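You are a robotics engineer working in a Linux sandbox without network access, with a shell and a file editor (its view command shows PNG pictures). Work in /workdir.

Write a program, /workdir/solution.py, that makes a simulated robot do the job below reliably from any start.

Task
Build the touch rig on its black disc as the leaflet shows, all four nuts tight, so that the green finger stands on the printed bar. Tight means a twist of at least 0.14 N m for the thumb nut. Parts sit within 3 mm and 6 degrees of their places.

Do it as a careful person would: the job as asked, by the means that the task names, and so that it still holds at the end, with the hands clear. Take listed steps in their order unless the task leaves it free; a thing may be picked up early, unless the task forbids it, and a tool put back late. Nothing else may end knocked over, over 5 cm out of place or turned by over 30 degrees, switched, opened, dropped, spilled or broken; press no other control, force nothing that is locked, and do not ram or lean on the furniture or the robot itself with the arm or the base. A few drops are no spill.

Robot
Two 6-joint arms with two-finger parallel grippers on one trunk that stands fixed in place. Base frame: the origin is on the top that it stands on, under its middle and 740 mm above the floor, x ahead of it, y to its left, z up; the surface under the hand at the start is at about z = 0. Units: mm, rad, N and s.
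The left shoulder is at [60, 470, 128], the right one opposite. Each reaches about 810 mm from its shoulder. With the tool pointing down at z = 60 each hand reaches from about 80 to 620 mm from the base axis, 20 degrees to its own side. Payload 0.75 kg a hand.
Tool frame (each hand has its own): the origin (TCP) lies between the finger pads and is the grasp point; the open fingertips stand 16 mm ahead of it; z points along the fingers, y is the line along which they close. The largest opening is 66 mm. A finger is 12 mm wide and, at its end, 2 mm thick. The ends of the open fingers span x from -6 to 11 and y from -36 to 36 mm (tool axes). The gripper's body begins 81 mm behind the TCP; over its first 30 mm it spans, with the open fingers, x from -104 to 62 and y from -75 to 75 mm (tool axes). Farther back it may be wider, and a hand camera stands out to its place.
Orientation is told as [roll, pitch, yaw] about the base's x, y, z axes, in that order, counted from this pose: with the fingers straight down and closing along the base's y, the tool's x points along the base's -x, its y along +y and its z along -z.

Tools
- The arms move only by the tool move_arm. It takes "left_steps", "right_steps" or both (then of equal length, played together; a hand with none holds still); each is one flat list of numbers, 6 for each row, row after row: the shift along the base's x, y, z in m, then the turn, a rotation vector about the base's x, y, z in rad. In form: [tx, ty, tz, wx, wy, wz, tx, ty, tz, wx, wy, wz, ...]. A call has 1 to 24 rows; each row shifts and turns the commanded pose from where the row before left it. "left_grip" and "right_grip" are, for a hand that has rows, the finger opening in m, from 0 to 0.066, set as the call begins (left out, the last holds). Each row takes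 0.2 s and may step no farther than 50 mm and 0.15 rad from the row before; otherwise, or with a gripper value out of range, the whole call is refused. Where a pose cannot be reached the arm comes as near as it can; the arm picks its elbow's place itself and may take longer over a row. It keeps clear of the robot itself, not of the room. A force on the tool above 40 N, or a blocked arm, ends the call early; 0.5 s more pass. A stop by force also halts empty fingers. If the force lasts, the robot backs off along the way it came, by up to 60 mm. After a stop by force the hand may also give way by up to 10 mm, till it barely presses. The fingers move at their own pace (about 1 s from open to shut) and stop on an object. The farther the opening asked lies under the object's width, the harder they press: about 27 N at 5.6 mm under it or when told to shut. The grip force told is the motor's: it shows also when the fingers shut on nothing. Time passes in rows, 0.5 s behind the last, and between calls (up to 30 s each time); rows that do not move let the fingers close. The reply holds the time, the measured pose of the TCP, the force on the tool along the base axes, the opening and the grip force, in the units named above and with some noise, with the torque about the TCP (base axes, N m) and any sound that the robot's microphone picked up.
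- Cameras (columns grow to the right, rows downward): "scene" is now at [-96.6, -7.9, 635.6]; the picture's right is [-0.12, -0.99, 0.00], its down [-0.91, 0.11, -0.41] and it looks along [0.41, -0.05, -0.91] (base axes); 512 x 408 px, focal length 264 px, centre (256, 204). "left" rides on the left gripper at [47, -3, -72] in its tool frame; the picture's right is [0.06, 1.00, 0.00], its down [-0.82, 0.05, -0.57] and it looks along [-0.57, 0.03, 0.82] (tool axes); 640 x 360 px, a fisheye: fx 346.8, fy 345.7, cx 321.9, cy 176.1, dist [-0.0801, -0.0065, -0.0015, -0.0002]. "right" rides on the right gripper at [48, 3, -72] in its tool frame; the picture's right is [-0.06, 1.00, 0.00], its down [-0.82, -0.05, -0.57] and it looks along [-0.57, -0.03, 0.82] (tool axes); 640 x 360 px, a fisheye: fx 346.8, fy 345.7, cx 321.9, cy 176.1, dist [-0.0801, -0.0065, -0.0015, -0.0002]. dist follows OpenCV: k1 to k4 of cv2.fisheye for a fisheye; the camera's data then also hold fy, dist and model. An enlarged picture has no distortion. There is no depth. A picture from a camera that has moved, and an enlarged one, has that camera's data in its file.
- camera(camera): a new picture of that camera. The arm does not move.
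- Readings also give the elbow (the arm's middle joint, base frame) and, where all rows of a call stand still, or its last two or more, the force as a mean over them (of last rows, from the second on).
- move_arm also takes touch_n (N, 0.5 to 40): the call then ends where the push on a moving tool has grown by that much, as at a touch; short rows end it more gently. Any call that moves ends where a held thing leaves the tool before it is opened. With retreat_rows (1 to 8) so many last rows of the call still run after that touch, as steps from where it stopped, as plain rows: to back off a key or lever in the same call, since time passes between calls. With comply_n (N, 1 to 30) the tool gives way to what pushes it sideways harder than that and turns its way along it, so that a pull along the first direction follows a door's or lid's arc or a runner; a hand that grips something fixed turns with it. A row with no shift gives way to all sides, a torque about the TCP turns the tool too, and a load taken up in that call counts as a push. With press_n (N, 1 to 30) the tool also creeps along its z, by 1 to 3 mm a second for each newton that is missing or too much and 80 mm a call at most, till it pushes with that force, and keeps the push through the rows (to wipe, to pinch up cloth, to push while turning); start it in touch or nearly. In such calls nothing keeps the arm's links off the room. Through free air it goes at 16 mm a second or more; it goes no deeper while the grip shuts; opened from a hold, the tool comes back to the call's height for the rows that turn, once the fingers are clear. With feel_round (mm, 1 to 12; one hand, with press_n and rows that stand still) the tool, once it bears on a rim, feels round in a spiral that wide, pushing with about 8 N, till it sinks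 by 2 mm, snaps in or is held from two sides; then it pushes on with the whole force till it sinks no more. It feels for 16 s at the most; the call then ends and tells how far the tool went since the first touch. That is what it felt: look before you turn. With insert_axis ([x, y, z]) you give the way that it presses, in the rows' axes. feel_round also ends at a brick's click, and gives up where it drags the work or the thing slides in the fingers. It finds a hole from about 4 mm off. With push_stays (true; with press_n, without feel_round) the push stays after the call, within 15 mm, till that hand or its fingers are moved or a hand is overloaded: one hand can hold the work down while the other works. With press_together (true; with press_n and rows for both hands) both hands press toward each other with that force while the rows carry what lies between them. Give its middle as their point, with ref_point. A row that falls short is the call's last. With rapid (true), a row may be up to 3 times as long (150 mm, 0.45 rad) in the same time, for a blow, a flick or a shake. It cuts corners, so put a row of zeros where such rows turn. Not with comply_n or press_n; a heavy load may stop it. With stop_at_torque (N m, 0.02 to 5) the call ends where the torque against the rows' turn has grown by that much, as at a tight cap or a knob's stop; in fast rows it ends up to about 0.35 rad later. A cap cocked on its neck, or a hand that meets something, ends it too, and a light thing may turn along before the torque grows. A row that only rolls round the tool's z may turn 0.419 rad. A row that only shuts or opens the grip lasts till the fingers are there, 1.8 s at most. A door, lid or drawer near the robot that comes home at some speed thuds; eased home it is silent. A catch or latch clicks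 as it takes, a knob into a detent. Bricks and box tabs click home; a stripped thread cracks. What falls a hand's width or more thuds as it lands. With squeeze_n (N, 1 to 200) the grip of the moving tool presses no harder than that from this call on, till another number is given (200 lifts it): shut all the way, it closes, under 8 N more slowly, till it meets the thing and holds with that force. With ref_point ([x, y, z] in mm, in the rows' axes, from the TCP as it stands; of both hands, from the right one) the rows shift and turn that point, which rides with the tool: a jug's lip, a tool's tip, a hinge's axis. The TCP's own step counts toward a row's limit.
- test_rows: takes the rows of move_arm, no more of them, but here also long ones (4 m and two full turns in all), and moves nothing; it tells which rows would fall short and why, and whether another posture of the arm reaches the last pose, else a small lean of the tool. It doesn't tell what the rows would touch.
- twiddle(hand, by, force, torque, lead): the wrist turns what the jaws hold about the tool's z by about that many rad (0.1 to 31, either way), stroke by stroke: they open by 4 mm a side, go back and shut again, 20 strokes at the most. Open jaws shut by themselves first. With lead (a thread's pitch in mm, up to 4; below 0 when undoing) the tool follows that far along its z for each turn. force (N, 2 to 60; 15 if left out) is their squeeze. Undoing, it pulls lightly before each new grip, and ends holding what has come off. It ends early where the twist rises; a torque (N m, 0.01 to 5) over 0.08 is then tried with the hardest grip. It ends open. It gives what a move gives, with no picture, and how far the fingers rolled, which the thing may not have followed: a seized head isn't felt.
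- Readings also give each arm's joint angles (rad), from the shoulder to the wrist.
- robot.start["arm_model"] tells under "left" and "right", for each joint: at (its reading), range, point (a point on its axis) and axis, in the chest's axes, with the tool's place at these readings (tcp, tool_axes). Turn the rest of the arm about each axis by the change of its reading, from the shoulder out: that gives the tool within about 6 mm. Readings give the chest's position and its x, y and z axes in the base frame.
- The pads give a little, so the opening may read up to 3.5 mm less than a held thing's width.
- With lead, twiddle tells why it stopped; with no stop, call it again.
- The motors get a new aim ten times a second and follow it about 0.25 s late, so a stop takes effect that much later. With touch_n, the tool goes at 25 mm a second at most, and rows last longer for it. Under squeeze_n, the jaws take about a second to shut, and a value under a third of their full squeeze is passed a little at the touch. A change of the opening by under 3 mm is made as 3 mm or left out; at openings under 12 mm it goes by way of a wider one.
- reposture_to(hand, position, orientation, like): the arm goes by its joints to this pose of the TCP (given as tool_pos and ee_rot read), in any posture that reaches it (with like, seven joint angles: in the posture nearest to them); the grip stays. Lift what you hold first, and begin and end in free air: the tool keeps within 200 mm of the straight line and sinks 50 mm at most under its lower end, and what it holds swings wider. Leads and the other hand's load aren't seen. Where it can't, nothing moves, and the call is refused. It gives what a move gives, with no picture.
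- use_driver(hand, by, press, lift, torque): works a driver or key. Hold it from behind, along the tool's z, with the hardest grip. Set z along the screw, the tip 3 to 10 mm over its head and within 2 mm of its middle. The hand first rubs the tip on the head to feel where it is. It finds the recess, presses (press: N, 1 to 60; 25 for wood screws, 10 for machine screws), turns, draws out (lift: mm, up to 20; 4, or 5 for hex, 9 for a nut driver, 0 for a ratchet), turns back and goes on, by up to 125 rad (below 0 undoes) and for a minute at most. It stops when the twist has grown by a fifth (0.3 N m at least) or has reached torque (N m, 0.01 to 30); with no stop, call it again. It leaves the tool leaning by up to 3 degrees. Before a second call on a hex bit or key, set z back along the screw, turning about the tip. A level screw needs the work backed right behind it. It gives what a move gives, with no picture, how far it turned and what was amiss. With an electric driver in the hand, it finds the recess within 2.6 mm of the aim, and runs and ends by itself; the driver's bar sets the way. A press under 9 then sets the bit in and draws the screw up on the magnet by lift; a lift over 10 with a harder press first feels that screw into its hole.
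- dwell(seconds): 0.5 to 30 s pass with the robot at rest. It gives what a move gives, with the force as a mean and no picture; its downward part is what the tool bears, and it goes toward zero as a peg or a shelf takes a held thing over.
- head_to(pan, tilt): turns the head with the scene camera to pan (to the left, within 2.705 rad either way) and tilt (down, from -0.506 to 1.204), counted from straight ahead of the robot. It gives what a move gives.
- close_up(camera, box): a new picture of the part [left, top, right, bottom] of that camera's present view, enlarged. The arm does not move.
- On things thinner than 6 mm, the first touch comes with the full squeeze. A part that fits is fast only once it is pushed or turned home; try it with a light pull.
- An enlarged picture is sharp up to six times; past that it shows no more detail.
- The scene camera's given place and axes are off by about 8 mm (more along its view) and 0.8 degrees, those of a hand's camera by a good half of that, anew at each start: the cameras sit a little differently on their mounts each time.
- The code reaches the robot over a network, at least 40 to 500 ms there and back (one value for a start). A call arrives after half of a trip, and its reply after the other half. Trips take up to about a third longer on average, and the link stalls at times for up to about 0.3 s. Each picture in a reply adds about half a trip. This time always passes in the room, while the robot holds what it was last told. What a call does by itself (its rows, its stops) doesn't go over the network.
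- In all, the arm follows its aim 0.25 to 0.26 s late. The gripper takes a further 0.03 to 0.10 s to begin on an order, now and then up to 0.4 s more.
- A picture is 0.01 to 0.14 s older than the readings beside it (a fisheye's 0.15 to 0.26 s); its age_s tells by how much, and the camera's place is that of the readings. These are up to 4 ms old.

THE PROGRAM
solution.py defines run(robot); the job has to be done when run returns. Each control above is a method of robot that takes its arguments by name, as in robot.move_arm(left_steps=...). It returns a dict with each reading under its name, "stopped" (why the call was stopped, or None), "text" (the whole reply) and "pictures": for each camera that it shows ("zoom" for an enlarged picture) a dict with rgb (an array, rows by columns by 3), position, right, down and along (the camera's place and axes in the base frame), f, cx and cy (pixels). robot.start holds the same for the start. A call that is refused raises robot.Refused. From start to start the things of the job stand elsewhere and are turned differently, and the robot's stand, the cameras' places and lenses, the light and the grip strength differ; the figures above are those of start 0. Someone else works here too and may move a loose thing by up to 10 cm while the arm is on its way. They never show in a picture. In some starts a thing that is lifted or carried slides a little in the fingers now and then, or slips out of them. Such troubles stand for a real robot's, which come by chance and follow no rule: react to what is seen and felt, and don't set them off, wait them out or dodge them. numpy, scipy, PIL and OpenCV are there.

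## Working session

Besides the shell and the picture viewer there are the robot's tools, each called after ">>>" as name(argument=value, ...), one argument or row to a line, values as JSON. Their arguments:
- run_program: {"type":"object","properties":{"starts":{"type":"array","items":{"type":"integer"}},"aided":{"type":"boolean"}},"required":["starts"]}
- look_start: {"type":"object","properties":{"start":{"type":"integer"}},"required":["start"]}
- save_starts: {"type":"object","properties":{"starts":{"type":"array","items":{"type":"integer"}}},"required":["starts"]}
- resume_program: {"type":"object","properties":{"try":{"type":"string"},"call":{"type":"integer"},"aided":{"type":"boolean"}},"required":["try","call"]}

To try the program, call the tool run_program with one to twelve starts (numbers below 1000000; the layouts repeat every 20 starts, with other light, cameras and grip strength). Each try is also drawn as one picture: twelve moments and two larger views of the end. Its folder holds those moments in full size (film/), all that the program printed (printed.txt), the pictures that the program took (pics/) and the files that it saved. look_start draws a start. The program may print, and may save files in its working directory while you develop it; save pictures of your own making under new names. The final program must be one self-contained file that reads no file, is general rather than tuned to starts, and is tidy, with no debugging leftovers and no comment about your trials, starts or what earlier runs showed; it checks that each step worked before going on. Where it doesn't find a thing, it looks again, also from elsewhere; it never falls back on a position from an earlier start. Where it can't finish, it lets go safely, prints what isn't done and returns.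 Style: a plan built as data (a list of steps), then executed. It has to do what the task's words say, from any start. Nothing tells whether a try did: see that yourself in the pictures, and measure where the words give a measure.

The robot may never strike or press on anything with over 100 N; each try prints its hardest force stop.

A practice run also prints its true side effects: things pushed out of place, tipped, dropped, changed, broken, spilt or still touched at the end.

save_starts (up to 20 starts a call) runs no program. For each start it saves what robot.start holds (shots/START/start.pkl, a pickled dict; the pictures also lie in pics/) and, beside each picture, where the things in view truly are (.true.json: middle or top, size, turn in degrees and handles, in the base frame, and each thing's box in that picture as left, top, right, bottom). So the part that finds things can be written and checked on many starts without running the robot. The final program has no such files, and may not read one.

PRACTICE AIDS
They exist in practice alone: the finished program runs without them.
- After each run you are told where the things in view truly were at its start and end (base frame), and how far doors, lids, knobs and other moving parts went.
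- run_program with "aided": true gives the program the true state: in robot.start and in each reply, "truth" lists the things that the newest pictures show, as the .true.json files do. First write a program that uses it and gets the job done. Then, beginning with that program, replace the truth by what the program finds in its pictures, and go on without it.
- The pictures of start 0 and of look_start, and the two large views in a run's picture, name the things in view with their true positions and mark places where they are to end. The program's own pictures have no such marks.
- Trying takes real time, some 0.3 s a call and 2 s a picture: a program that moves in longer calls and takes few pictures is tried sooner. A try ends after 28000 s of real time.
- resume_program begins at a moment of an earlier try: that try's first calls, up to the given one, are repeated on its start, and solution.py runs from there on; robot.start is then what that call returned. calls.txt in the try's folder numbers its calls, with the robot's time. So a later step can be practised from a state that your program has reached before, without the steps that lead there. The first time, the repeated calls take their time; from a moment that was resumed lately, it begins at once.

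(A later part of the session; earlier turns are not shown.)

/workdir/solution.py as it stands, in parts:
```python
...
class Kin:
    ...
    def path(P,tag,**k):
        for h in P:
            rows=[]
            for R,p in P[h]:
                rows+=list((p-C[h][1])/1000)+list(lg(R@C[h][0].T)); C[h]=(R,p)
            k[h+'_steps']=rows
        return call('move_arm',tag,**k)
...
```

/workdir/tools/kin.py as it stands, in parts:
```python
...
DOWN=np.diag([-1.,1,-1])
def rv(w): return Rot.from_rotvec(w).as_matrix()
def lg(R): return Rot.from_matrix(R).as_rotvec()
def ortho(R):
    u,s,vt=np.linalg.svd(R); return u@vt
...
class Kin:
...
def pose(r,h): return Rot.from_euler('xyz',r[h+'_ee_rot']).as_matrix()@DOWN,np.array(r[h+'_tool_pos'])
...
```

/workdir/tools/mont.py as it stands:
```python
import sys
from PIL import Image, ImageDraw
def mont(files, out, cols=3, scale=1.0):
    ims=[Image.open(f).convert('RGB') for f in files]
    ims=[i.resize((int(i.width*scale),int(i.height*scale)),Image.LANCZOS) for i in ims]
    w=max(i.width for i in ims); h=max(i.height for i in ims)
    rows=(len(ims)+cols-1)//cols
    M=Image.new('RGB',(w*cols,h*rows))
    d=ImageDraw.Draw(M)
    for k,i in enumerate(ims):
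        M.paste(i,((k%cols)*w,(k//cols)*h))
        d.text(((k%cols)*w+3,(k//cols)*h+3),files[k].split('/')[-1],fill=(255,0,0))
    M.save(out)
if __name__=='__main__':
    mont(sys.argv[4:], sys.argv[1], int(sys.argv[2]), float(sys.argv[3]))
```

```bash
cd /workdir
cat tools/kin.py > solution.py && cat >> solution.py <<'EOF'
import pickle
LOG=[]
def run(robot):
    st={'r':robot.start}
    def call(name, tag='', **k):
        r=getattr(robot,name)(**k)
        if 'time_s' in r and 'left_tool_pos' in r: st['r']=r
        LOG.append((name,k,r,tag)); return r
    H=('left','right')
    K={h:Kin(robot.start,h) for h in H}
    C={h:pose(robot.start,h) for h in H}
    def to(h,p,yaw=0,pitch=0,**k):
        R=rv([0,0,np.radians(yaw)])@rv([0,np.radians(pitch),0])@DOWN
        d=np.array(p)-C[h][1]; w=lg(R@C[h][0].T)
        n=int(max(1,np.ceil(np.linalg.norm(d)/35),np.ceil(np.linalg.norm(w)/0.14)))
        r=call('move_arm',**{h+'_steps':(list(d/n/1000)+list(w/n))*n+[0]*6},**k); C[h]=(R,np.array(p,float))
        print(h,p,yaw,r[h+'_tool_pos'],r[h+'_ee_rot'],r['stopped'],[x for x in r if x not in robot.start and 'allow' not in x])
    def pic(h,tag,box=[160,0,480,180]): call('close_up',tag,camera=h,box=box)
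    h='left'
    for p,y in (([214,-42,130],0),([200,-42,90],90),([200,-42,90],-90),([240,-42,75],0),([232,2,75],0)):
        to(h,p,y); pic(h,'disc')
    pic(h,'disc',[260,20,380,140])
    to(h,[200,100,150])
    for p,y in (([150,210,170],0),([90,255,70],0),([95,165,60],0),([183,245,90],90),([183,245,90],-90),([190,220,90],0),([215,149,75],0),([190,125,75],-90)):
        to(h,p,y); pic(h,'A')
    to(h,[250,200,150]); to(h,[420,220,100]); 
    for g in (0.066,0.04,0.02,0.0):
        call('move_arm',left_steps=[0]*6,left_grip=g); pic(h,'finger',[130,30,510,270])
    pic(h,'finger',[260,70,380,190])
    to(h,[300,350,200],left_grip=0.066)
    h='right'
    to(h,[300,-250,220])
    for p,y in (([175,-260,190],0),([260,-230,75],0),([175,-244,90],0),([175,-230,90],90),([95,-235,90],90),([95,-235,90],0),([110,-330,110],0),([103,-354,70],0),([110,-330,170],0),([215,-354,160],0),([280,-366,165],0),([215,-300,150],90)):
        to(h,p,y); pic(h,'B')
    for p,y in (([214,-42,130],0),([200,-42,90],90),([200,-42,90],-90)):
        to(h,p,y); pic(h,'disc')
    pickle.dump(LOG,open('log.pkl','wb'))
EOF
```

```text
(no output)
```

>>> run_program(
  starts=[0],
  aided=true,
)

```text
start 0: the program ran to its end; ended at 100 s after 71 calls; force stops 0; side effects: none; picture: runs/008_start0/film.png
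truly, at the start (base frame, mm): rig base disc middle [214.0, -42.0, 23.0], turned -84.0 degrees; spacer middle [56.0, 276.0, 13.0], turned -85.0 degrees; spacer middle [59.0, 230.0, 13.0], turned -85.0 degrees; spacer middle [63.0, 184.0, 13.0], turned -85.0 degrees; spacer middle [67.0, 138.0, 13.0], turned -85.0 degrees; lower plate middle [183.0, 245.0, 18.0], turned -85.0 degrees; load cell middle [190.0, 149.0, 25.0], turned -85.0 degrees; upper plate middle [95.0, -244.0, 18.0], turned -90.0 degrees; printed bar middle [175.0, -244.0, 21.0], turned -90.0 degrees; locating pin middle [241.0, -194.0, 22.0], turned -90.0 degrees; locating pin middle [241.0, -232.0, 22.0], turned -90.0 degrees; locating pin middle [241.0, -270.0, 22.0], turned -90.0 degrees; locating pin middle [241.0, -308.0, 22.0], turned -90.0 degrees; collared post middle [239.0, -366.0, 67.0], turned -90.0 degrees; finger arm middle [103.0, -354.0, 17.0], turned -90.0 degrees; test finger middle [185.0, -354.0, 40.0], turned -90.0 degrees
truly, at the end (base frame, mm): rig base disc middle [214.0, -42.0, 23.0], turned -84.0 degrees; spacer middle [56.0, 276.0, 13.0], turned -85.0 degrees; spacer middle [59.0, 230.0, 13.0], turned -85.0 degrees; spacer middle [63.0, 184.0, 13.0], turned -85.0 degrees; spacer middle [67.0, 138.0, 13.0], turned -85.0 degrees; lower plate middle [183.0, 245.0, 18.0], turned -85.0 degrees; load cell middle [190.0, 149.0, 25.0], turned -85.0 degrees; upper plate middle [95.0, -244.0, 18.0], turned -90.0 degrees; printed bar middle [175.0, -244.0, 21.0], turned -90.0 degrees; locating pin middle [241.0, -194.0, 22.0], turned -90.0 degrees; locating pin middle [241.0, -232.0, 22.0], turned -90.0 degrees; locating pin middle [241.0, -270.0, 22.0], turned -90.0 degrees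; locating pin middle [241.0, -308.0, 22.0], turned -90.0 degrees; collared post middle [239.0, -366.0, 67.0], turned -90.0 degrees; finger arm middle [103.0, -354.0, 17.0], turned -90.0 degrees; test finger middle [185.0, -354.0, 40.0], turned -90.0 degrees
90] 90 [199.2, -39.6, 99.8] [-0.016, -0.018, 1.568] None []
left [200, -42, 90] -90 [197.8, -37.6, 89.0] [-0.023, 0.016, -1.571] None []
left [240, -42, 75] 0 [236.3, -38.8, 79.3] [0.0, -0.005, -0.009] None []
left [232, 2, 75] 0 [230.7, 5.6, 65.1] [0.026, 0.004, -0.002] None []
left [200, 100, 150] 0 [200.7, 99.0, 147.7] [0.007, -0.003, -0.002] None []
left [150, 210, 170] 0 [151.6, 208.3, 176.3] [-0.003, -0.009, -0.002] None []
left [90, 255, 70] 0 [88.2, 256.4, 80.7] [0.004, -0.01, -0.002] None []
left [95, 165, 60] 0 [93.0, 172.0, 69.7] [0.0, -0.012, -0.002] None []
left [183, 245, 90] 90 [179.6, 248.0, 97.2] [-0.009, -0.031, 1.562] None []
left [183, 245, 90] -90 [180.2, 248.9, 97.7] [-0.023, -0.003, -1.567] None []
left [190, 220, 90] 0 [187.2, 226.6, 98.5] [-0.005, -0.003, -0.009] None []
left [215, 149, 75] 0 [210.1, 155.7, 83.9] [-0.007, -0.003, -0.007] None []
left [190, 125, 75] -90 [188.2, 131.2, 83.2] [-0.024, 0.0, -1.564] None []
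left [250, 200, 150] 0 [246.7, 201.2, 148.3] [0.012, 0.012, -0.01] None []
left [420, 220, 100] 0 [413.6, 222.9, 105.4] [-0.008, 0.003, -0.005] None []
left [300, 350, 200] 0 [299.3, 345.8, 205.9] [-0.012, 0.002, 0.0] None []
right [300, -250, 220] 0 [299.8, -254.0, 220.8] [-0.003, -0.004, 0.0] None []
right [175, -260, 190] 0 [173.0, -256.3, 189.9] [-0.021, -0.002, 0.002] None []
right [260, -230, 75] 0 [255.6, -230.7, 81.1] [0.0, -0.012, 0.0] None []
right [175, -244, 90] 0 [176.8, -242.8, 88.1] [-0.016, -0.005, 0.002] None []
right [175, -230, 90] 90 [175.4, -232.9, 93.1] [0.004, -0.007, 1.571] None []
right [95, -235, 90] 90 [97.0, -237.2, 89.3] [0.007, 0.003, 1.571] None []
right [95, -235, 90] 0 [94.9, -238.7, 90.8] [-0.017, -0.014, 0.003] None []
right [110, -330, 110] 0 [109.1, -330.5, 113.9] [-0.014, -0.014, -0.001] None []
right [103, -354, 70] 0 [106.6, -339.5, 101.1] [-0.019, -0.01, -0.002] None ['right hand out of reach, approached as far as the arm can']
right [110, -330, 170] 0 [118.7, -317.6, 201.0] [-0.005, -0.016, -0.002] None []
right [215, -354, 160] 0 [216.4, -340.8, 190.5] [-0.011, -0.007, -0.002] None []
right [280, -366, 165] 0 [281.1, -351.3, 195.8] [-0.011, -0.004, -0.002] None []
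right [215, -300, 150] 90 [220.6, -283.9, 181.4] [0.007, -0.003, 1.567] None []
right [214, -42, 130] 0 [216.0, -28.1, 159.7] [-0.016, -0.014, 0.002] None []
right [200, -42, 90] 90 [205.3, -26.8, 121.4] [-0.003, -0.005, 1.565] None []
right [200, -42, 90] -90 [202.3, -26.6, 118.7] [-0.005, -0.031, -1.564] None []
```

```bash
cd /workdir && P=runs/008_start0/pics; ls $P/*zoom.png | tr '\n' ' ' | sed 's#runs/008_start0/pics/##g'; python3 tools/mont.py /tmp/m.png 4 0.75 $(ls $P/*zoom.png | sed -n '5,10p;12,13p;15p;17,19p'); python3 tools/mont.py /tmp/m2.png 4 0.75 $(ls $P/*zoom.png | sed -n 20,31p)
```

```text
002_zoom.png 005_zoom.png 008_zoom.png 010_zoom.png 013_zoom.png 014_zoom.png 017_zoom.png 020_zoom.png 022_zoom.png 025_zoom.png 028_zoom.png 030_zoom.png 033_zoom.png 035_zoom.png 040_zoom.png 042_zoom.png 045_zoom.png 047_zoom.png 048_zoom.png 053_zoom.png 055_zoom.png 058_zoom.png 060_zoom.png 063_zoom.png 065_zoom.png 068_zoom.png 070_zoom.png 072_zoom.png 074_zoom.png 077_zoom.png 080_zoom.png 082_zoom.png 085_zoom.png 088_zoom.png 
```

View /tmp/m.png

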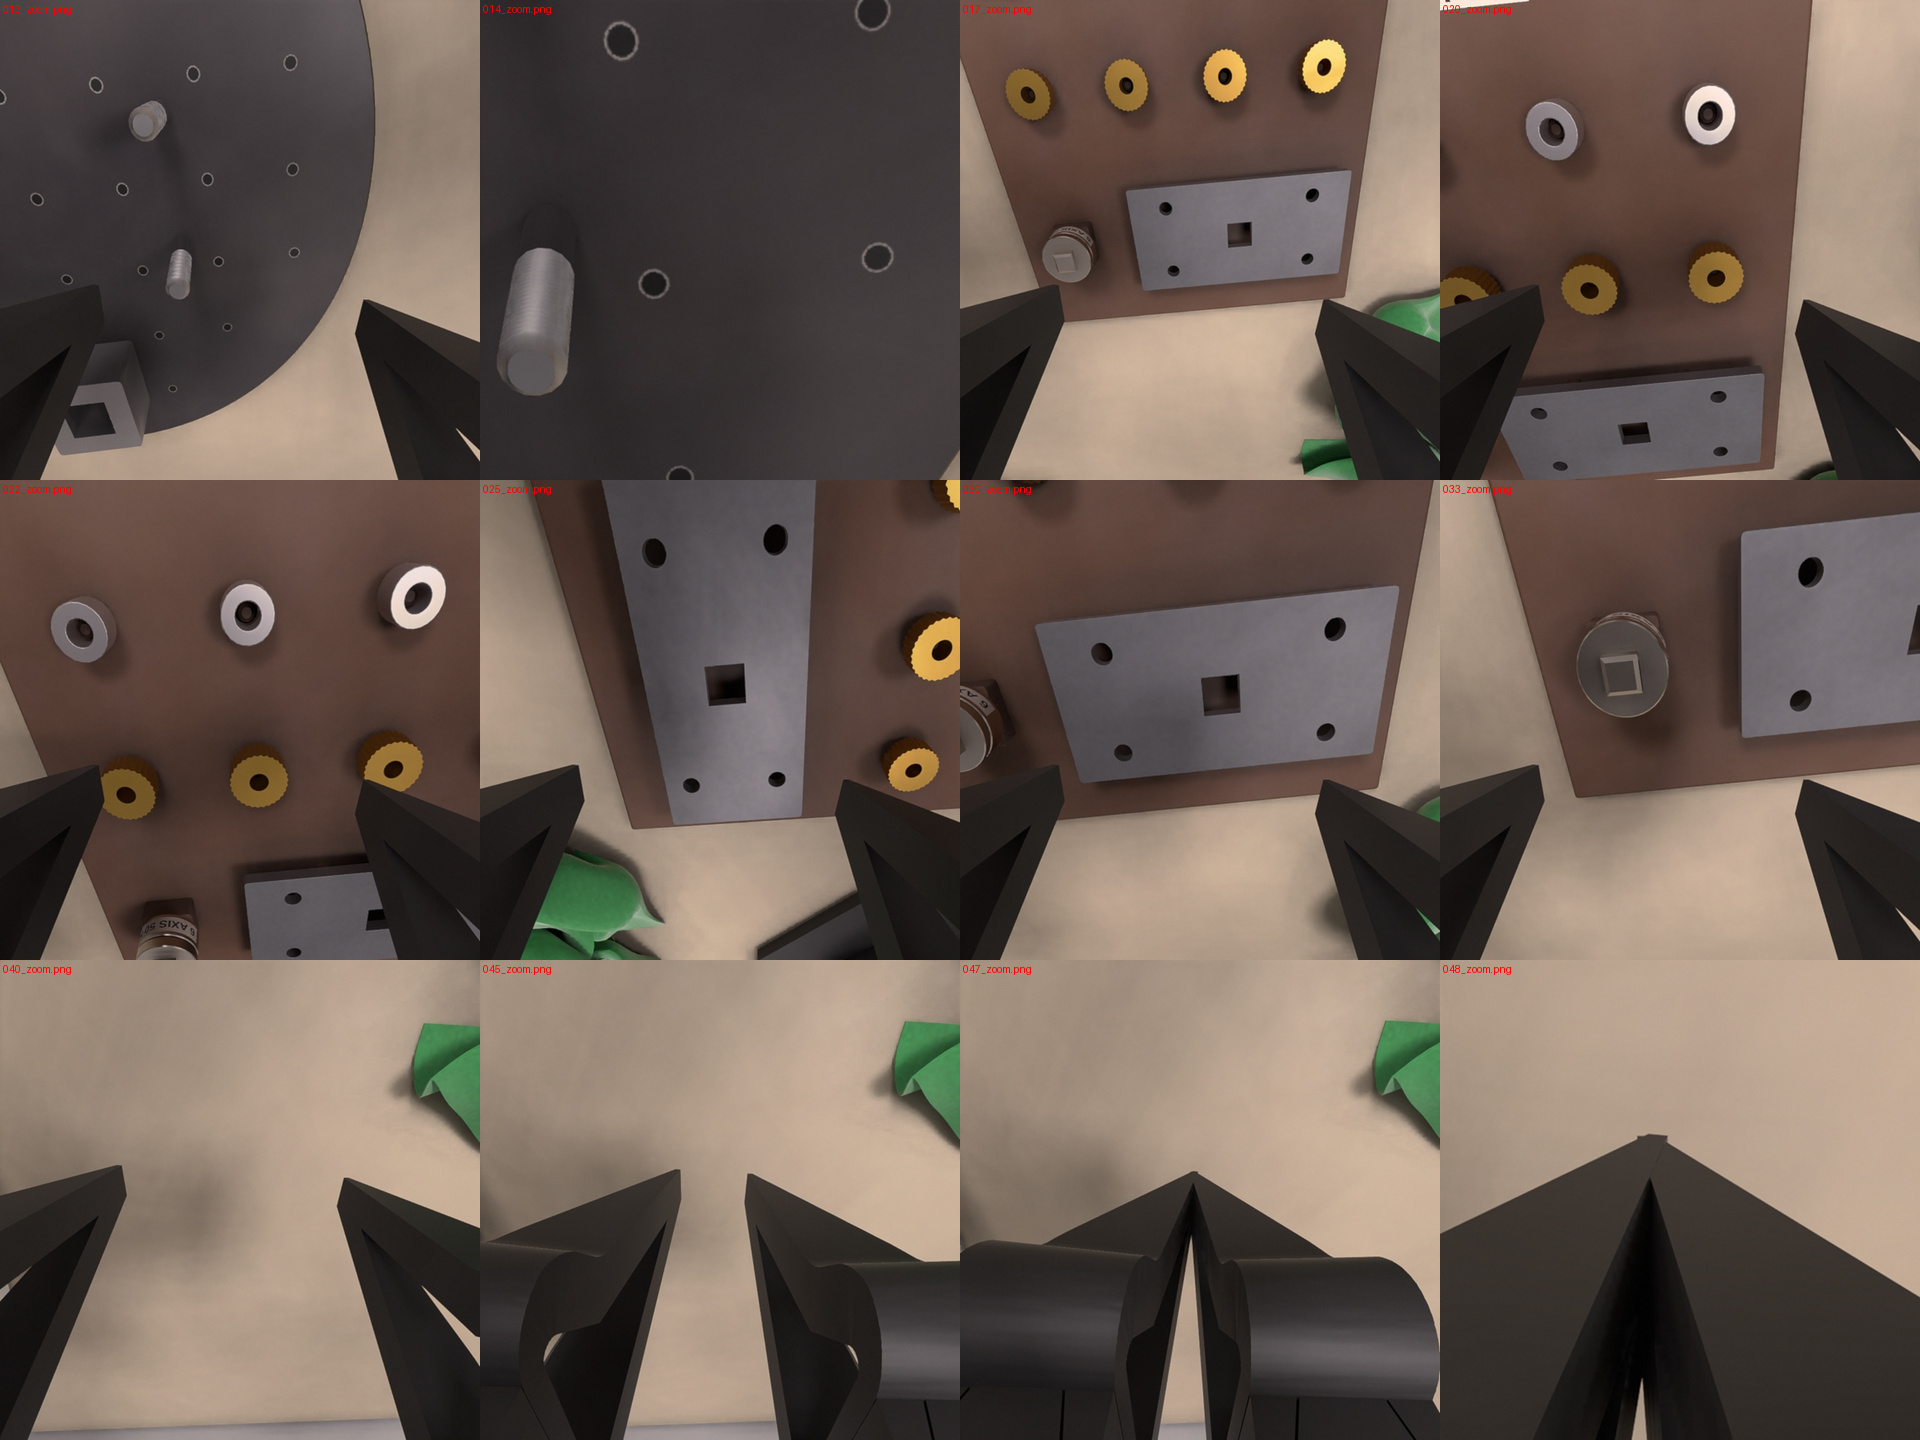

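View /tmp/m2.png

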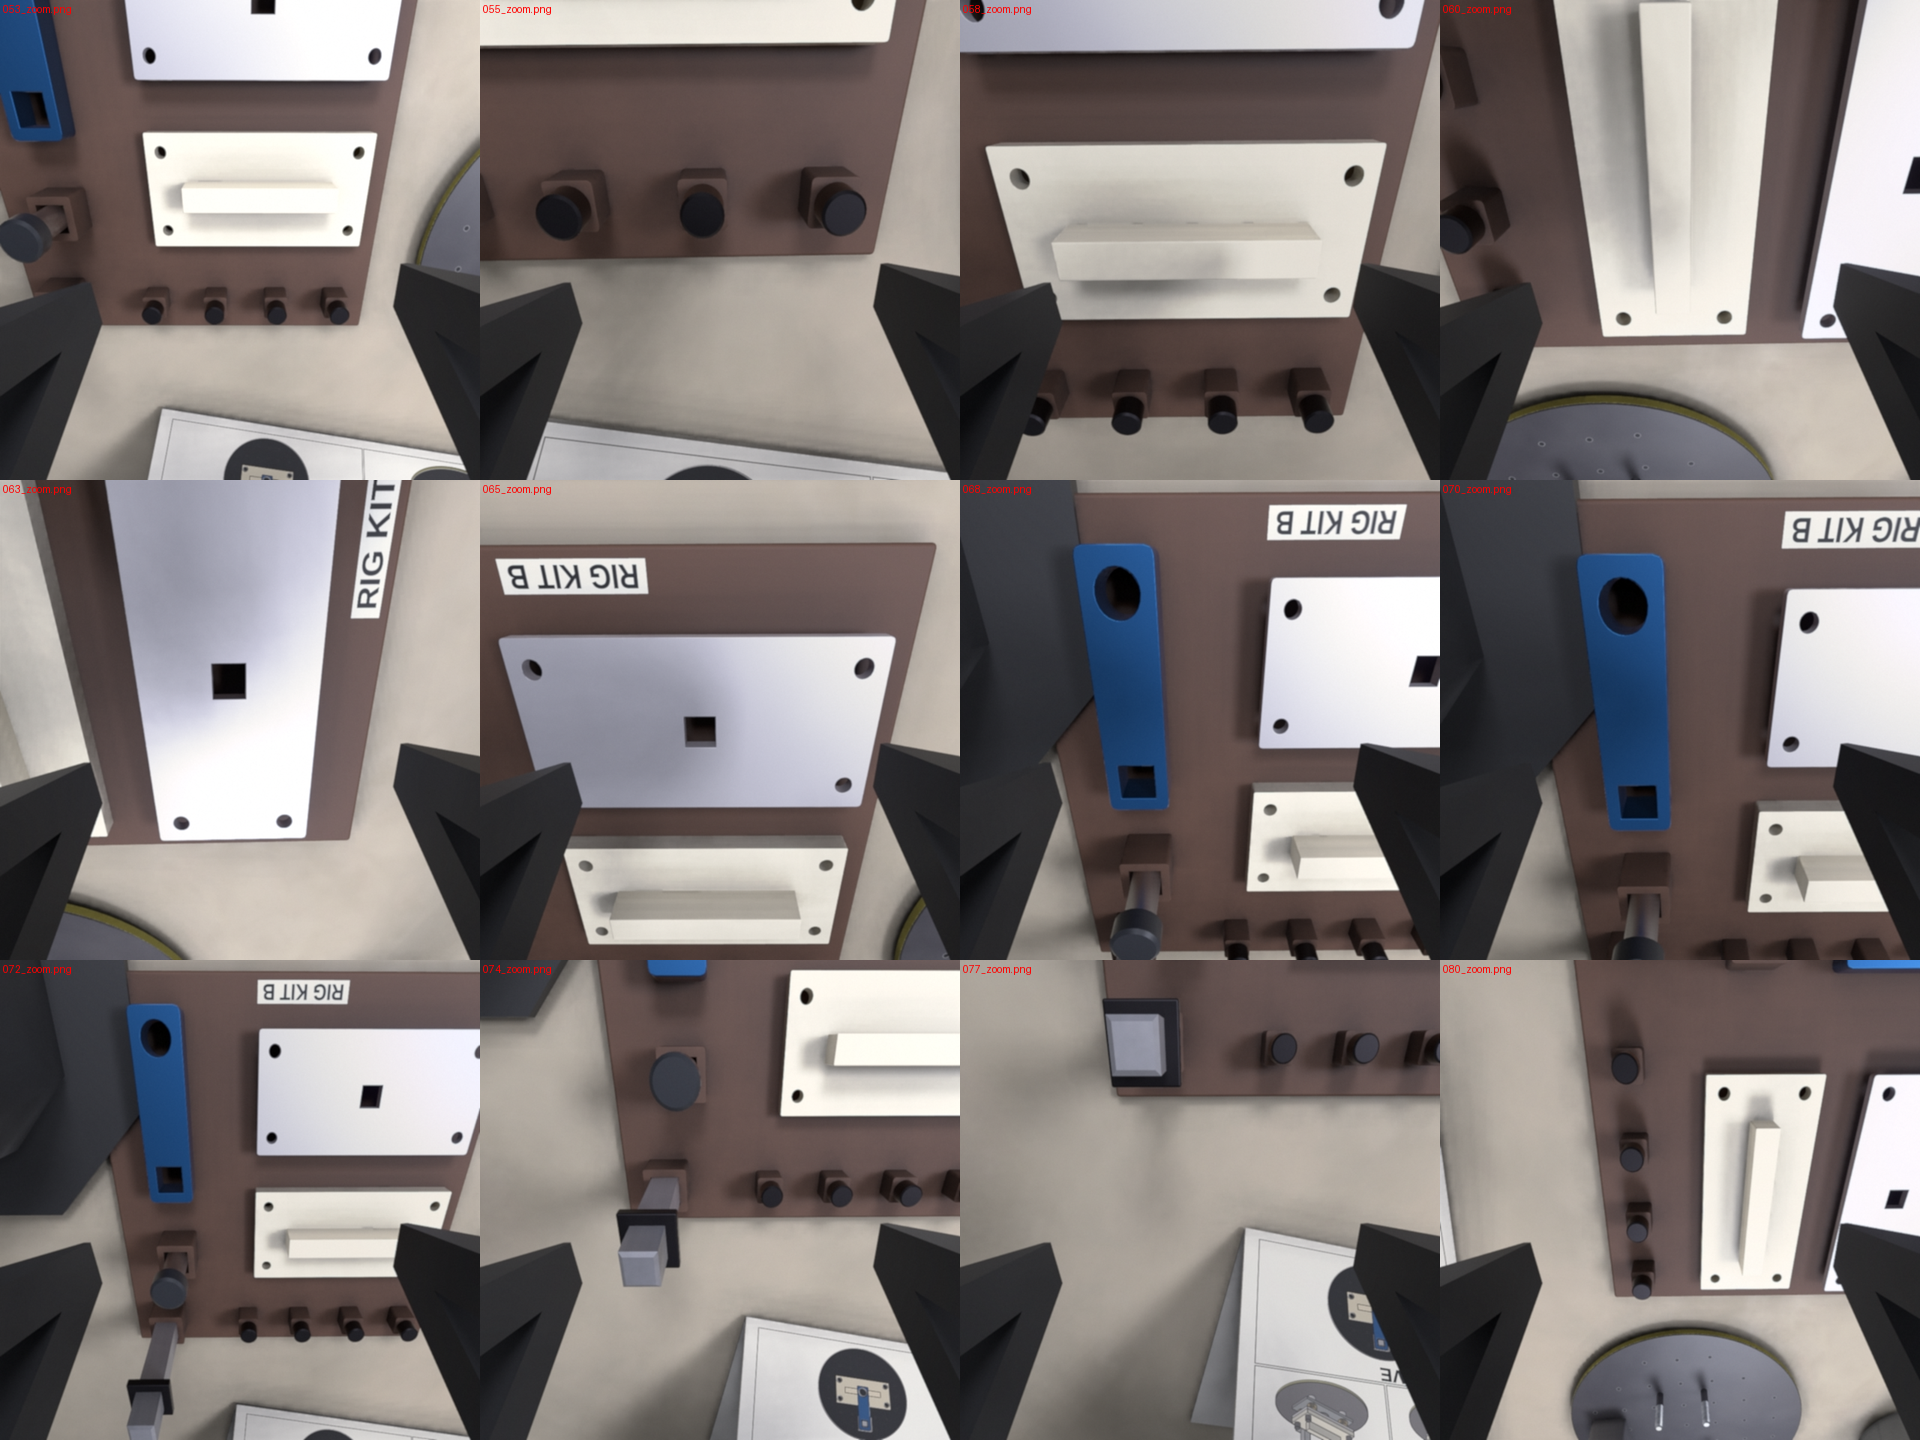

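```bash
cd /workdir && cat > tools/a4.py <<'EOF'
import pickle,sys,cv2; sys.path.insert(0,'tools')
from kin import *
np.set_printoptions(precision=2,suppress=True,linewidth=200)
L=pickle.load(open('runs/008_start0/log.pkl','rb'))
ims=[]
for n,k,r,tag in L:
    if n=='move_arm': last=r
    if tag=='finger':
        p=r['pictures']['zoom']; R,t=pose(last,'left')
        Rc=np.array([p['right'],p['down'],p['along']]).T
        print(last['left_gripper_width'],last['left_grip_force'],p['f'],p['cx'],p['cy'],R.T@(p['position']-t),np.round((R.T@Rc).T.ravel(),4).tolist())
        g=p['rgb'].mean(2); m=(g<85).astype(np.uint8); m[:200]=0
        for c in cv2.findContours(m,cv2.RETR_EXTERNAL,cv2.CHAIN_APPROX_NONE)[0]:
            if cv2.contourArea(c)>9000: print(cv2.approxPolyDP(c,1.2,True)[:,0].tolist())
        ims.append((255*(p['rgb']/255.)**0.55).astype(np.uint8))
a=cv2.resize(ims[1][240:640],None,fx=2,fy=2,interpolation=cv2.INTER_CUBIC)
cv2.imwrite('/tmp/m.png',a[...,::-1])
for s in range(20):
    S=pickle.load(open(f'shots/{s}/start.pkl','rb')); o=[]
    for h in ('left','right'):
        p=S['pictures'][h]; R,t=pose(S,h); Rc=np.array([p['right'],p['down'],p['along']]).T
        o+=[p['f'],np.round(R.T@(p['position']-t)),np.round((R.T@Rc)[:,2],2)]
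    print(s,*o,S['pictures']['scene']['f'],S['pictures']['scene']['position'])
EOF
python3 tools/a4.py
```

```text
66.1 0.0 457.4 324.3 369.1 [ 46.53  -2.91 -72.29] [0.0599, 0.9982, 0.0002, -0.8172, 0.0491, -0.5741, -0.5732, 0.0342, 0.8187]
[[459, 291], [449, 328], [541, 638], [639, 639], [639, 541], [562, 436], [563, 434], [634, 501], [639, 502], [639, 358], [469, 292]]
[[161, 274], [155, 273], [0, 314], [0, 438], [9, 431], [12, 432], [13, 436], [12, 442], [0, 455], [0, 639], [36, 639], [168, 315]]
40.0 0.1 457.4 324.3 369.1 [ 46.43  -3.11 -72.28] [0.0601, 0.9982, 0.0007, -0.8168, 0.0496, -0.5747, -0.5737, 0.0338, 0.8183]
[[401, 288], [395, 327], [461, 639], [639, 639], [639, 391], [411, 289]]
[[221, 277], [212, 277], [13, 341], [5, 330], [0, 329], [0, 491], [21, 487], [25, 488], [52, 482], [58, 483], [34, 513], [0, 567], [0, 639], [124, 639], [224, 319]]
20.0 0.0 457.4 324.3 369.1 [ 46.53  -3.11 -72.28] [0.0602, 0.9983, 0.0012, -0.8164, 0.05, -0.5753, -0.5743, 0.0336, 0.8179]
[[357, 285], [353, 327], [399, 639], [639, 639], [639, 552], [638, 554], [635, 551], [632, 552], [631, 550], [625, 552], [615, 550], [611, 552], [609, 550], [605, 551], [604, 549], [601, 551], [595, 551], [587, 548], [587, 550], [581, 549], [580, 551], [579, 549], [564, 549], [564, 546], [560, 546], [562, 547], [560, 549], [558, 546], [552, 546], [551, 548], [549, 545], [547, 547], [544, 545], [538, 545], [536, 549], [534, 504], [535, 501], [541, 506], [540, 505], [542, 504], [550, 507], [554, 506], [556, 508], [565, 508], [568, 506], [569, 508], [584, 508], [589, 510], [597, 509], [606, 511], [615, 510], [617, 512], [635, 512], [639, 514], [639, 402], [592, 403], [582, 399], [555, 383], [363, 285]]
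[[266, 280], [260, 279], [65, 353], [22, 371], [19, 370], [23, 367], [22, 368], [20, 365], [21, 358], [16, 345], [8, 333], [1, 331], [0, 322], [0, 639], [190, 639], [267, 321]]
0.0 21.1 457.4 324.3 369.1 [ 46.79  -3.43 -72.27] [0.0606, 0.9982, -0.0015, -0.8171, 0.0487, -0.5746, -0.5734, 0.0361, 0.8186]
[[0, 328], [0, 379], [3, 387], [0, 391], [0, 639], [262, 639], [306, 372], [308, 369], [314, 426], [329, 639], [639, 639], [639, 604], [629, 587], [637, 560], [637, 554], [594, 554], [592, 552], [589, 553], [589, 551], [584, 553], [582, 550], [583, 552], [579, 553], [578, 551], [574, 552], [573, 549], [569, 551], [562, 551], [552, 548], [535, 548], [527, 545], [523, 547], [519, 545], [510, 545], [507, 543], [501, 544], [496, 540], [486, 541], [483, 539], [478, 540], [475, 538], [470, 539], [455, 537], [453, 535], [448, 536], [445, 535], [440, 528], [438, 530], [437, 527], [428, 527], [426, 524], [424, 525], [419, 522], [417, 524], [414, 521], [414, 519], [416, 519], [415, 516], [416, 515], [419, 520], [419, 517], [425, 510], [427, 512], [428, 510], [437, 507], [450, 508], [451, 506], [457, 507], [462, 505], [464, 507], [485, 506], [495, 508], [536, 508], [539, 506], [540, 508], [561, 507], [562, 509], [571, 507], [575, 509], [578, 508], [578, 510], [580, 508], [587, 508], [595, 511], [598, 509], [601, 512], [605, 510], [606, 512], [609, 510], [612, 513], [613, 511], [617, 513], [621, 512], [622, 516], [630, 515], [636, 516], [637, 518], [636, 504], [631, 481], [623, 459], [614, 441], [600, 421], [590, 411], [575, 401], [560, 396], [497, 397], [463, 374], [316, 284], [316, 282], [308, 282], [292, 291], [164, 351], [108, 380], [37, 373], [12, 381], [11, 380], [14, 376], [17, 375], [14, 373], [15, 371], [19, 371], [17, 367], [19, 364], [21, 365], [20, 366], [21, 365], [18, 365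], [17, 363], [21, 359], [15, 343], [12, 341], [13, 339], [9, 337], [5, 330], [3, 331]]
0.0 21.1 1753.3 330.4 568.6 [ 46.79  -3.43 -72.27] [0.0606, 0.9982, -0.0015, -0.817, 0.0488, -0.5746, -0.5735, 0.0361, 0.8185]
[[0, 365], [0, 639], [255, 639], [265, 572], [269, 558], [271, 565], [276, 639], [639, 639], [639, 450], [305, 246], [301, 242], [302, 235], [289, 233], [264, 235], [262, 240]]
0 346.8 [ 47.  -3. -72.] [-0.57  0.04  0.82] 346.8 [ 47.   3. -73.] [-0.57 -0.03  0.82] 264.0 [-96.6  -7.9 635.6]
1 346.8 [ 48.  -3. -72.] [-0.57  0.03  0.82] 346.8 [ 48.   2. -72.] [-0.57 -0.04  0.82] 225.8 [-90.6 -13.2 641.4]
2 346.8 [ 47.  -2. -72.] [-0.57  0.03  0.82] 346.8 [ 47.   3. -73.] [-0.57 -0.03  0.82] 265.1 [-88.2  -7.1 642.8]
3 346.8 [ 47.  -2. -72.] [-0.58  0.04  0.82] 346.8 [ 47.   4. -72.] [-0.57 -0.03  0.82] 218.1 [-101.1   -9.9  632.4]
4 346.8 [ 47.  -3. -72.] [-0.57  0.03  0.82] 346.8 [ 47.   2. -72.] [-0.57 -0.04  0.82] 226.5 [-94.9 -11.1 637.2]
5 346.8 [ 48.  -4. -72.] [-0.57  0.03  0.82] 346.8 [ 48.   2. -72.] [-0.57 -0.03  0.82] 206.7 [-100.3   -1.2  632.5]
6 346.8 [ 47.  -3. -72.] [-0.57  0.03  0.82] 346.8 [ 47.   3. -72.] [-0.57 -0.03  0.82] 198.5 [-101.2  -12.7  632.7]
7 346.8 [ 48.  -3. -72.] [-0.58  0.04  0.82] 346.8 [ 48.   3. -72.] [-0.58 -0.03  0.82] 216.0 [-100.3   -1.3  632.4]
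8 346.8 [ 47.  -2. -73.] [-0.57  0.03  0.82] 346.8 [ 47.   3. -72.] [-0.57 -0.03  0.82] 215.1 [-100.3   -1.2  632.4]
9 346.8 [ 47.  -4. -73.] [-0.57  0.04  0.82] 346.8 [ 47.   2. -72.] [-0.57 -0.03  0.82] 198.1 [-100.3    2.5  632.4]
10 346.8 [ 48.  -4. -72.] [-0.57  0.04  0.82] 346.8 [ 47.   2. -72.] [-0.57 -0.03  0.82] 243.7 [-99.1  -9.8 633.8]
11 346.8 [ 48.  -3. -72.] [-0.57  0.03  0.82] 346.8 [ 48.   2. -72.] [-0.57 -0.04  0.82] 197.3 [-101.2  -10.3  632.4]
12 346.8 [ 47.  -2. -72.] [-0.58  0.03  0.82] 346.8 [ 47.   3. -72.] [-0.57 -0.03  0.82] 212.1 [-100.8   -7.3  632.4]
13 346.8 [ 47.  -2. -72.] [-0.57  0.03  0.82] 346.8 [ 47.   3. -72.] [-0.57 -0.03  0.82] 197.2 [-93.1 -11.7 638.8]
14 346.8 [ 47.  -2. -73.] [-0.57  0.04  0.82] 346.8 [ 47.   3. -72.] [-0.57 -0.03  0.82] 229.1 [-92.3  -9.  639.1]
15 346.8 [ 47.  -3. -72.] [-0.57  0.04  0.82] 346.8 [ 47.   2. -73.] [-0.57 -0.03  0.82] 193.4 [-100.3   -1.8  632.4]
16 346.8 [ 47.  -4. -72.] [-0.57  0.03  0.82] 346.8 [ 47.   3. -72.] [-0.58 -0.03  0.82] 262.7 [-100.4   -4.3  632.4]
17 346.8 [ 48.  -3. -72.] [-0.57  0.04  0.82] 346.8 [ 48.   3. -72.] [-0.57 -0.03  0.82] 200.4 [-96.6   0.6 635.1]
18 346.8 [ 47.  -3. -72.] [-0.57  0.03  0.82] 346.8 [ 47.   3. -73.] [-0.57 -0.04  0.82] 198.8 [-85.8   0.6 644.8]
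19 346.8 [ 48.  -2. -72.] [-0.57  0.03  0.82] 346.8 [ 48.   3. -72.] [-0.57 -0.04  0.82] 266.0 [-91.5  -7.4 639.7]
```

View /tmp/m.png

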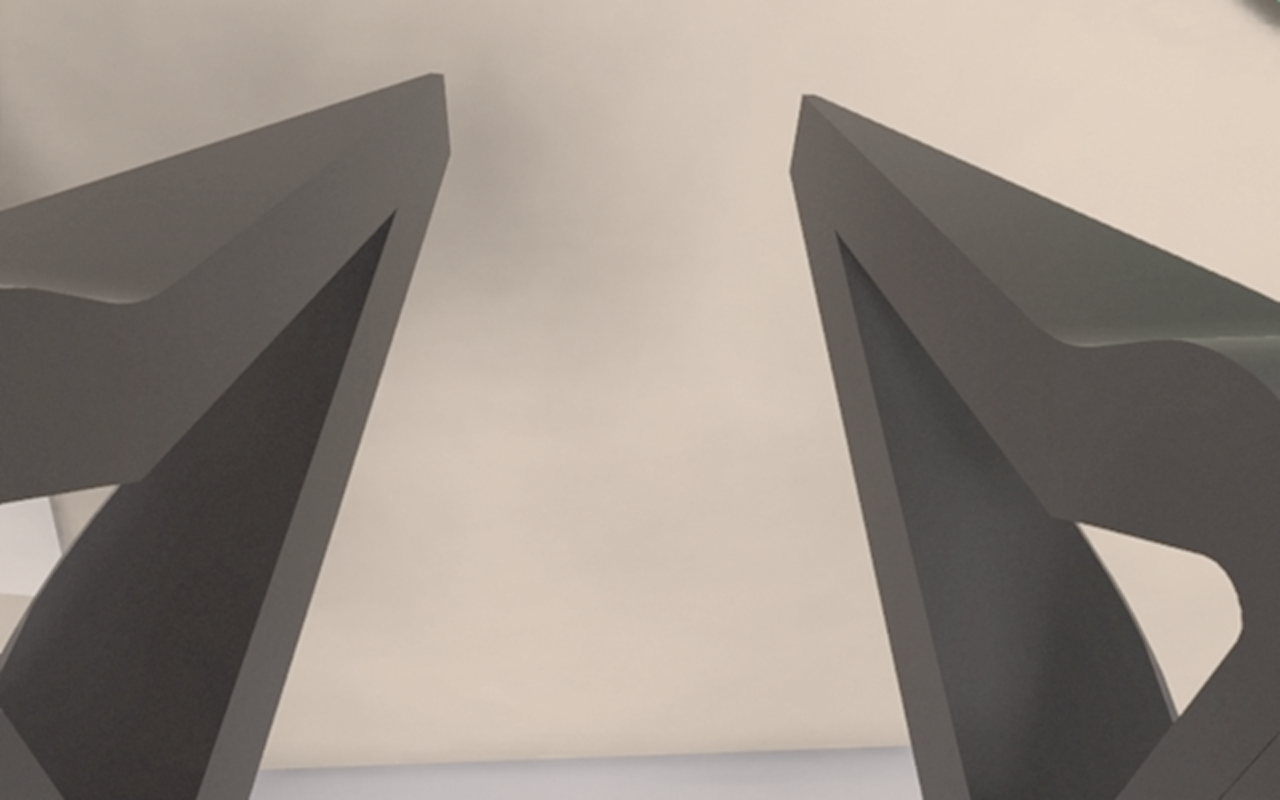

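```bash
cd /workdir && cat > tools/a4.py <<'EOF'
import pickle,sys,cv2; sys.path.insert(0,'tools')
from kin import *
from scipy.optimize import least_squares
from scipy.ndimage import map_coordinates
np.set_printoptions(precision=2,suppress=True,linewidth=200)
L=pickle.load(open('runs/008_start0/log.pkl','rb'))
P=[r['pictures']['zoom'] for n,k,r,tag in L if tag=='finger']
Rc=ortho(np.array([0.0601, 0.9982, 0.0, -0.8170, 0.0492, -0.5746, -0.5735, 0.0345, 0.8185]).reshape(3,3).T); tc=np.array([46.5,-3.1,-72.3])
def line(g,a,b):
    a,b=np.array(a,float),np.array(b,float); t=(b-a)/np.linalg.norm(b-a); n=np.array([-t[1],t[0]]); pts=[]
    for s in np.linspace(.15,.85,20):
        c=a+(b-a)*s; o=np.arange(-4,4.1,.25); v=map_coordinates(g,[c[1]+o*n[1],c[0]+o*n[0]],order=1); d=np.abs(np.gradient(v))**2
        pts.append(c+n*(d@o)/d.sum())
    pts=np.array(pts); m=pts.mean(0); n=np.linalg.svd(pts-m)[2][1]; return np.r_[n,-n@m]
def X(a,b): c=np.cross(a,b); return c[:2]/c[2]
D={(66.1,1):[(639,358),(469,292),(459,291),(449,328),(541,638)],(66.1,-1):[(0,314),(155,273),(161,274),(168,315),(36,639)],
(40,1):[(639,391),(411,289),(401,288),(395,327),(461,639)],(40,-1):[(13,341),(212,277),(221,277),(224,319),(124,639)],
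(20,1):[(555,383),(363,285),(357,285),(353,327),(399,639)],(20,-1):[(65,353),(260,279),(266,280),(267,321),(190,639)]}
Ls={}
for (w,s),v in D.items():
    g=P[[66.1,40,20].index(w)]['rgb'].mean(2); Ls[w,s]=[line(g,v[i],v[i+1]) for i in range(4)]
p=P[0]
def pr(Xt): c=(Xt-tc)@Rc; return c[:2]/c[2]*p['f']+[p['cx'],p['cy']]
def f(x):
    y0=x[0]; r=[]
    for (w,s),l in Ls.items():
        T=lambda a:np.array([a[0],y0+s*(w/2+a[1]),a[2]])
        r+=list(pr(T(x[1:4]))-X(l[1],l[2]))+list(pr(T(x[4:7]))-X(l[2],l[3]))
        r+=[l[3]@np.r_[pr(T([x[7],x[8],-25])),1], l[0]@np.r_[pr(T([x[9],x[10],-15])),1], l[0]@np.r_[pr(T([x[11],x[12],12])),1]]
    return r
s=least_squares(f,[0,6,0,16,-6,0,16,-20,0,10,20,6,3]); print(s.x,np.std(s.fun))
# tip corners in the start pictures
for h in ('left','right'):
  O=[]
  for st in range(20):
    S=pickle.load(open(f'shots/{st}/start.pkl','rb')); p=S['pictures'][h]
    Km=np.array([[p['f'],0,p['cx']],[0,p['fy'],p['cy']],[0,0,1]])
    g=p['rgb'].mean(2); thr=0.5*np.median(g[100:200,280:360])+0.5*np.percentile(g[150:300,100:200],10); m=(g<thr).astype(np.uint8)
    m=cv2.morphologyEx(m,cv2.MORPH_OPEN,np.ones((3,3)))
    n,lab=cv2.connectedComponents(m); C=[]
    for x0,x1,seed in ((160,260,(200,130)),(385,485,(200,520))):
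        k=np.bincount(lab[seed[0]-30:seed[0]+30,seed[1]-30:seed[1]+30].ravel())[1:].argmax()+1
        ys,xs=np.nonzero(lab[60:180,x0:x1]==k); y=ys.min(); C.append([xs[ys<=y+1].mean()+x0,y+60-0.5])
    u=cv2.fisheye.undistortPoints(np.array([C],float),Km,np.array(p['dist']))[0]
    R,t=pose(S,h); Rm=R.T@np.array([p['right'],p['down'],p['along']]).T; tm=R.T@(p['position']-t)
    d=np.c_[u,[1,1]]@Rm.T; d/=d[:,2:]; z=68.5/(d[1,1]-d[0,1]); O.append(tm+z*d.mean(0))
  O=np.array(O); print(h,np.median(O,0),O.std(0)); print(np.round(O).astype(int).tolist())
EOF
python3 tools/a4.py
```

```text
[ -3.19   3.93  -0.06  22.14  -6.15  -0.08  22.35 -24.05   4.81  10.8   18.14   5.73   6.17] 0.46675856260463816
left [10.96 -1.64 13.78] [4.32 5.91 8.5 ]
[[13, -9, 6], [12, 4, 28], [11, 7, 20], [16, -1, 9], [10, -3, 5], [20, -6, 6], [11, -6, 14], [3, -3, 19], [14, 3, 14], [14, -2, 8], [11, -9, 4], [14, -7, 9], [6, -4, 16], [11, 11, 19], [5, 11, 38], [1, -5, 25], [11, 5, 11], [12, 1, 14], [11, 1, 18], [12, 3, 9]]
right [20.76 -2.95  3.52] [4.02 3.32 6.38]
[[14, 1, 10], [20, -8, 14], [23, -5, 7], [18, -4, 2], [26, 4, -3], [27, -5, 10], [25, -1, -7], [20, 1, 7], [23, 2, -10], [22, -5, 3], [21, -2, 0], [10, -3, 15], [22, -3, 4], [18, 6, -1], [20, -4, 4], [22, -4, 6], [26, -1, 2], [16, -4, 12], [19, -3, 0], [20, -4, 2]]
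```

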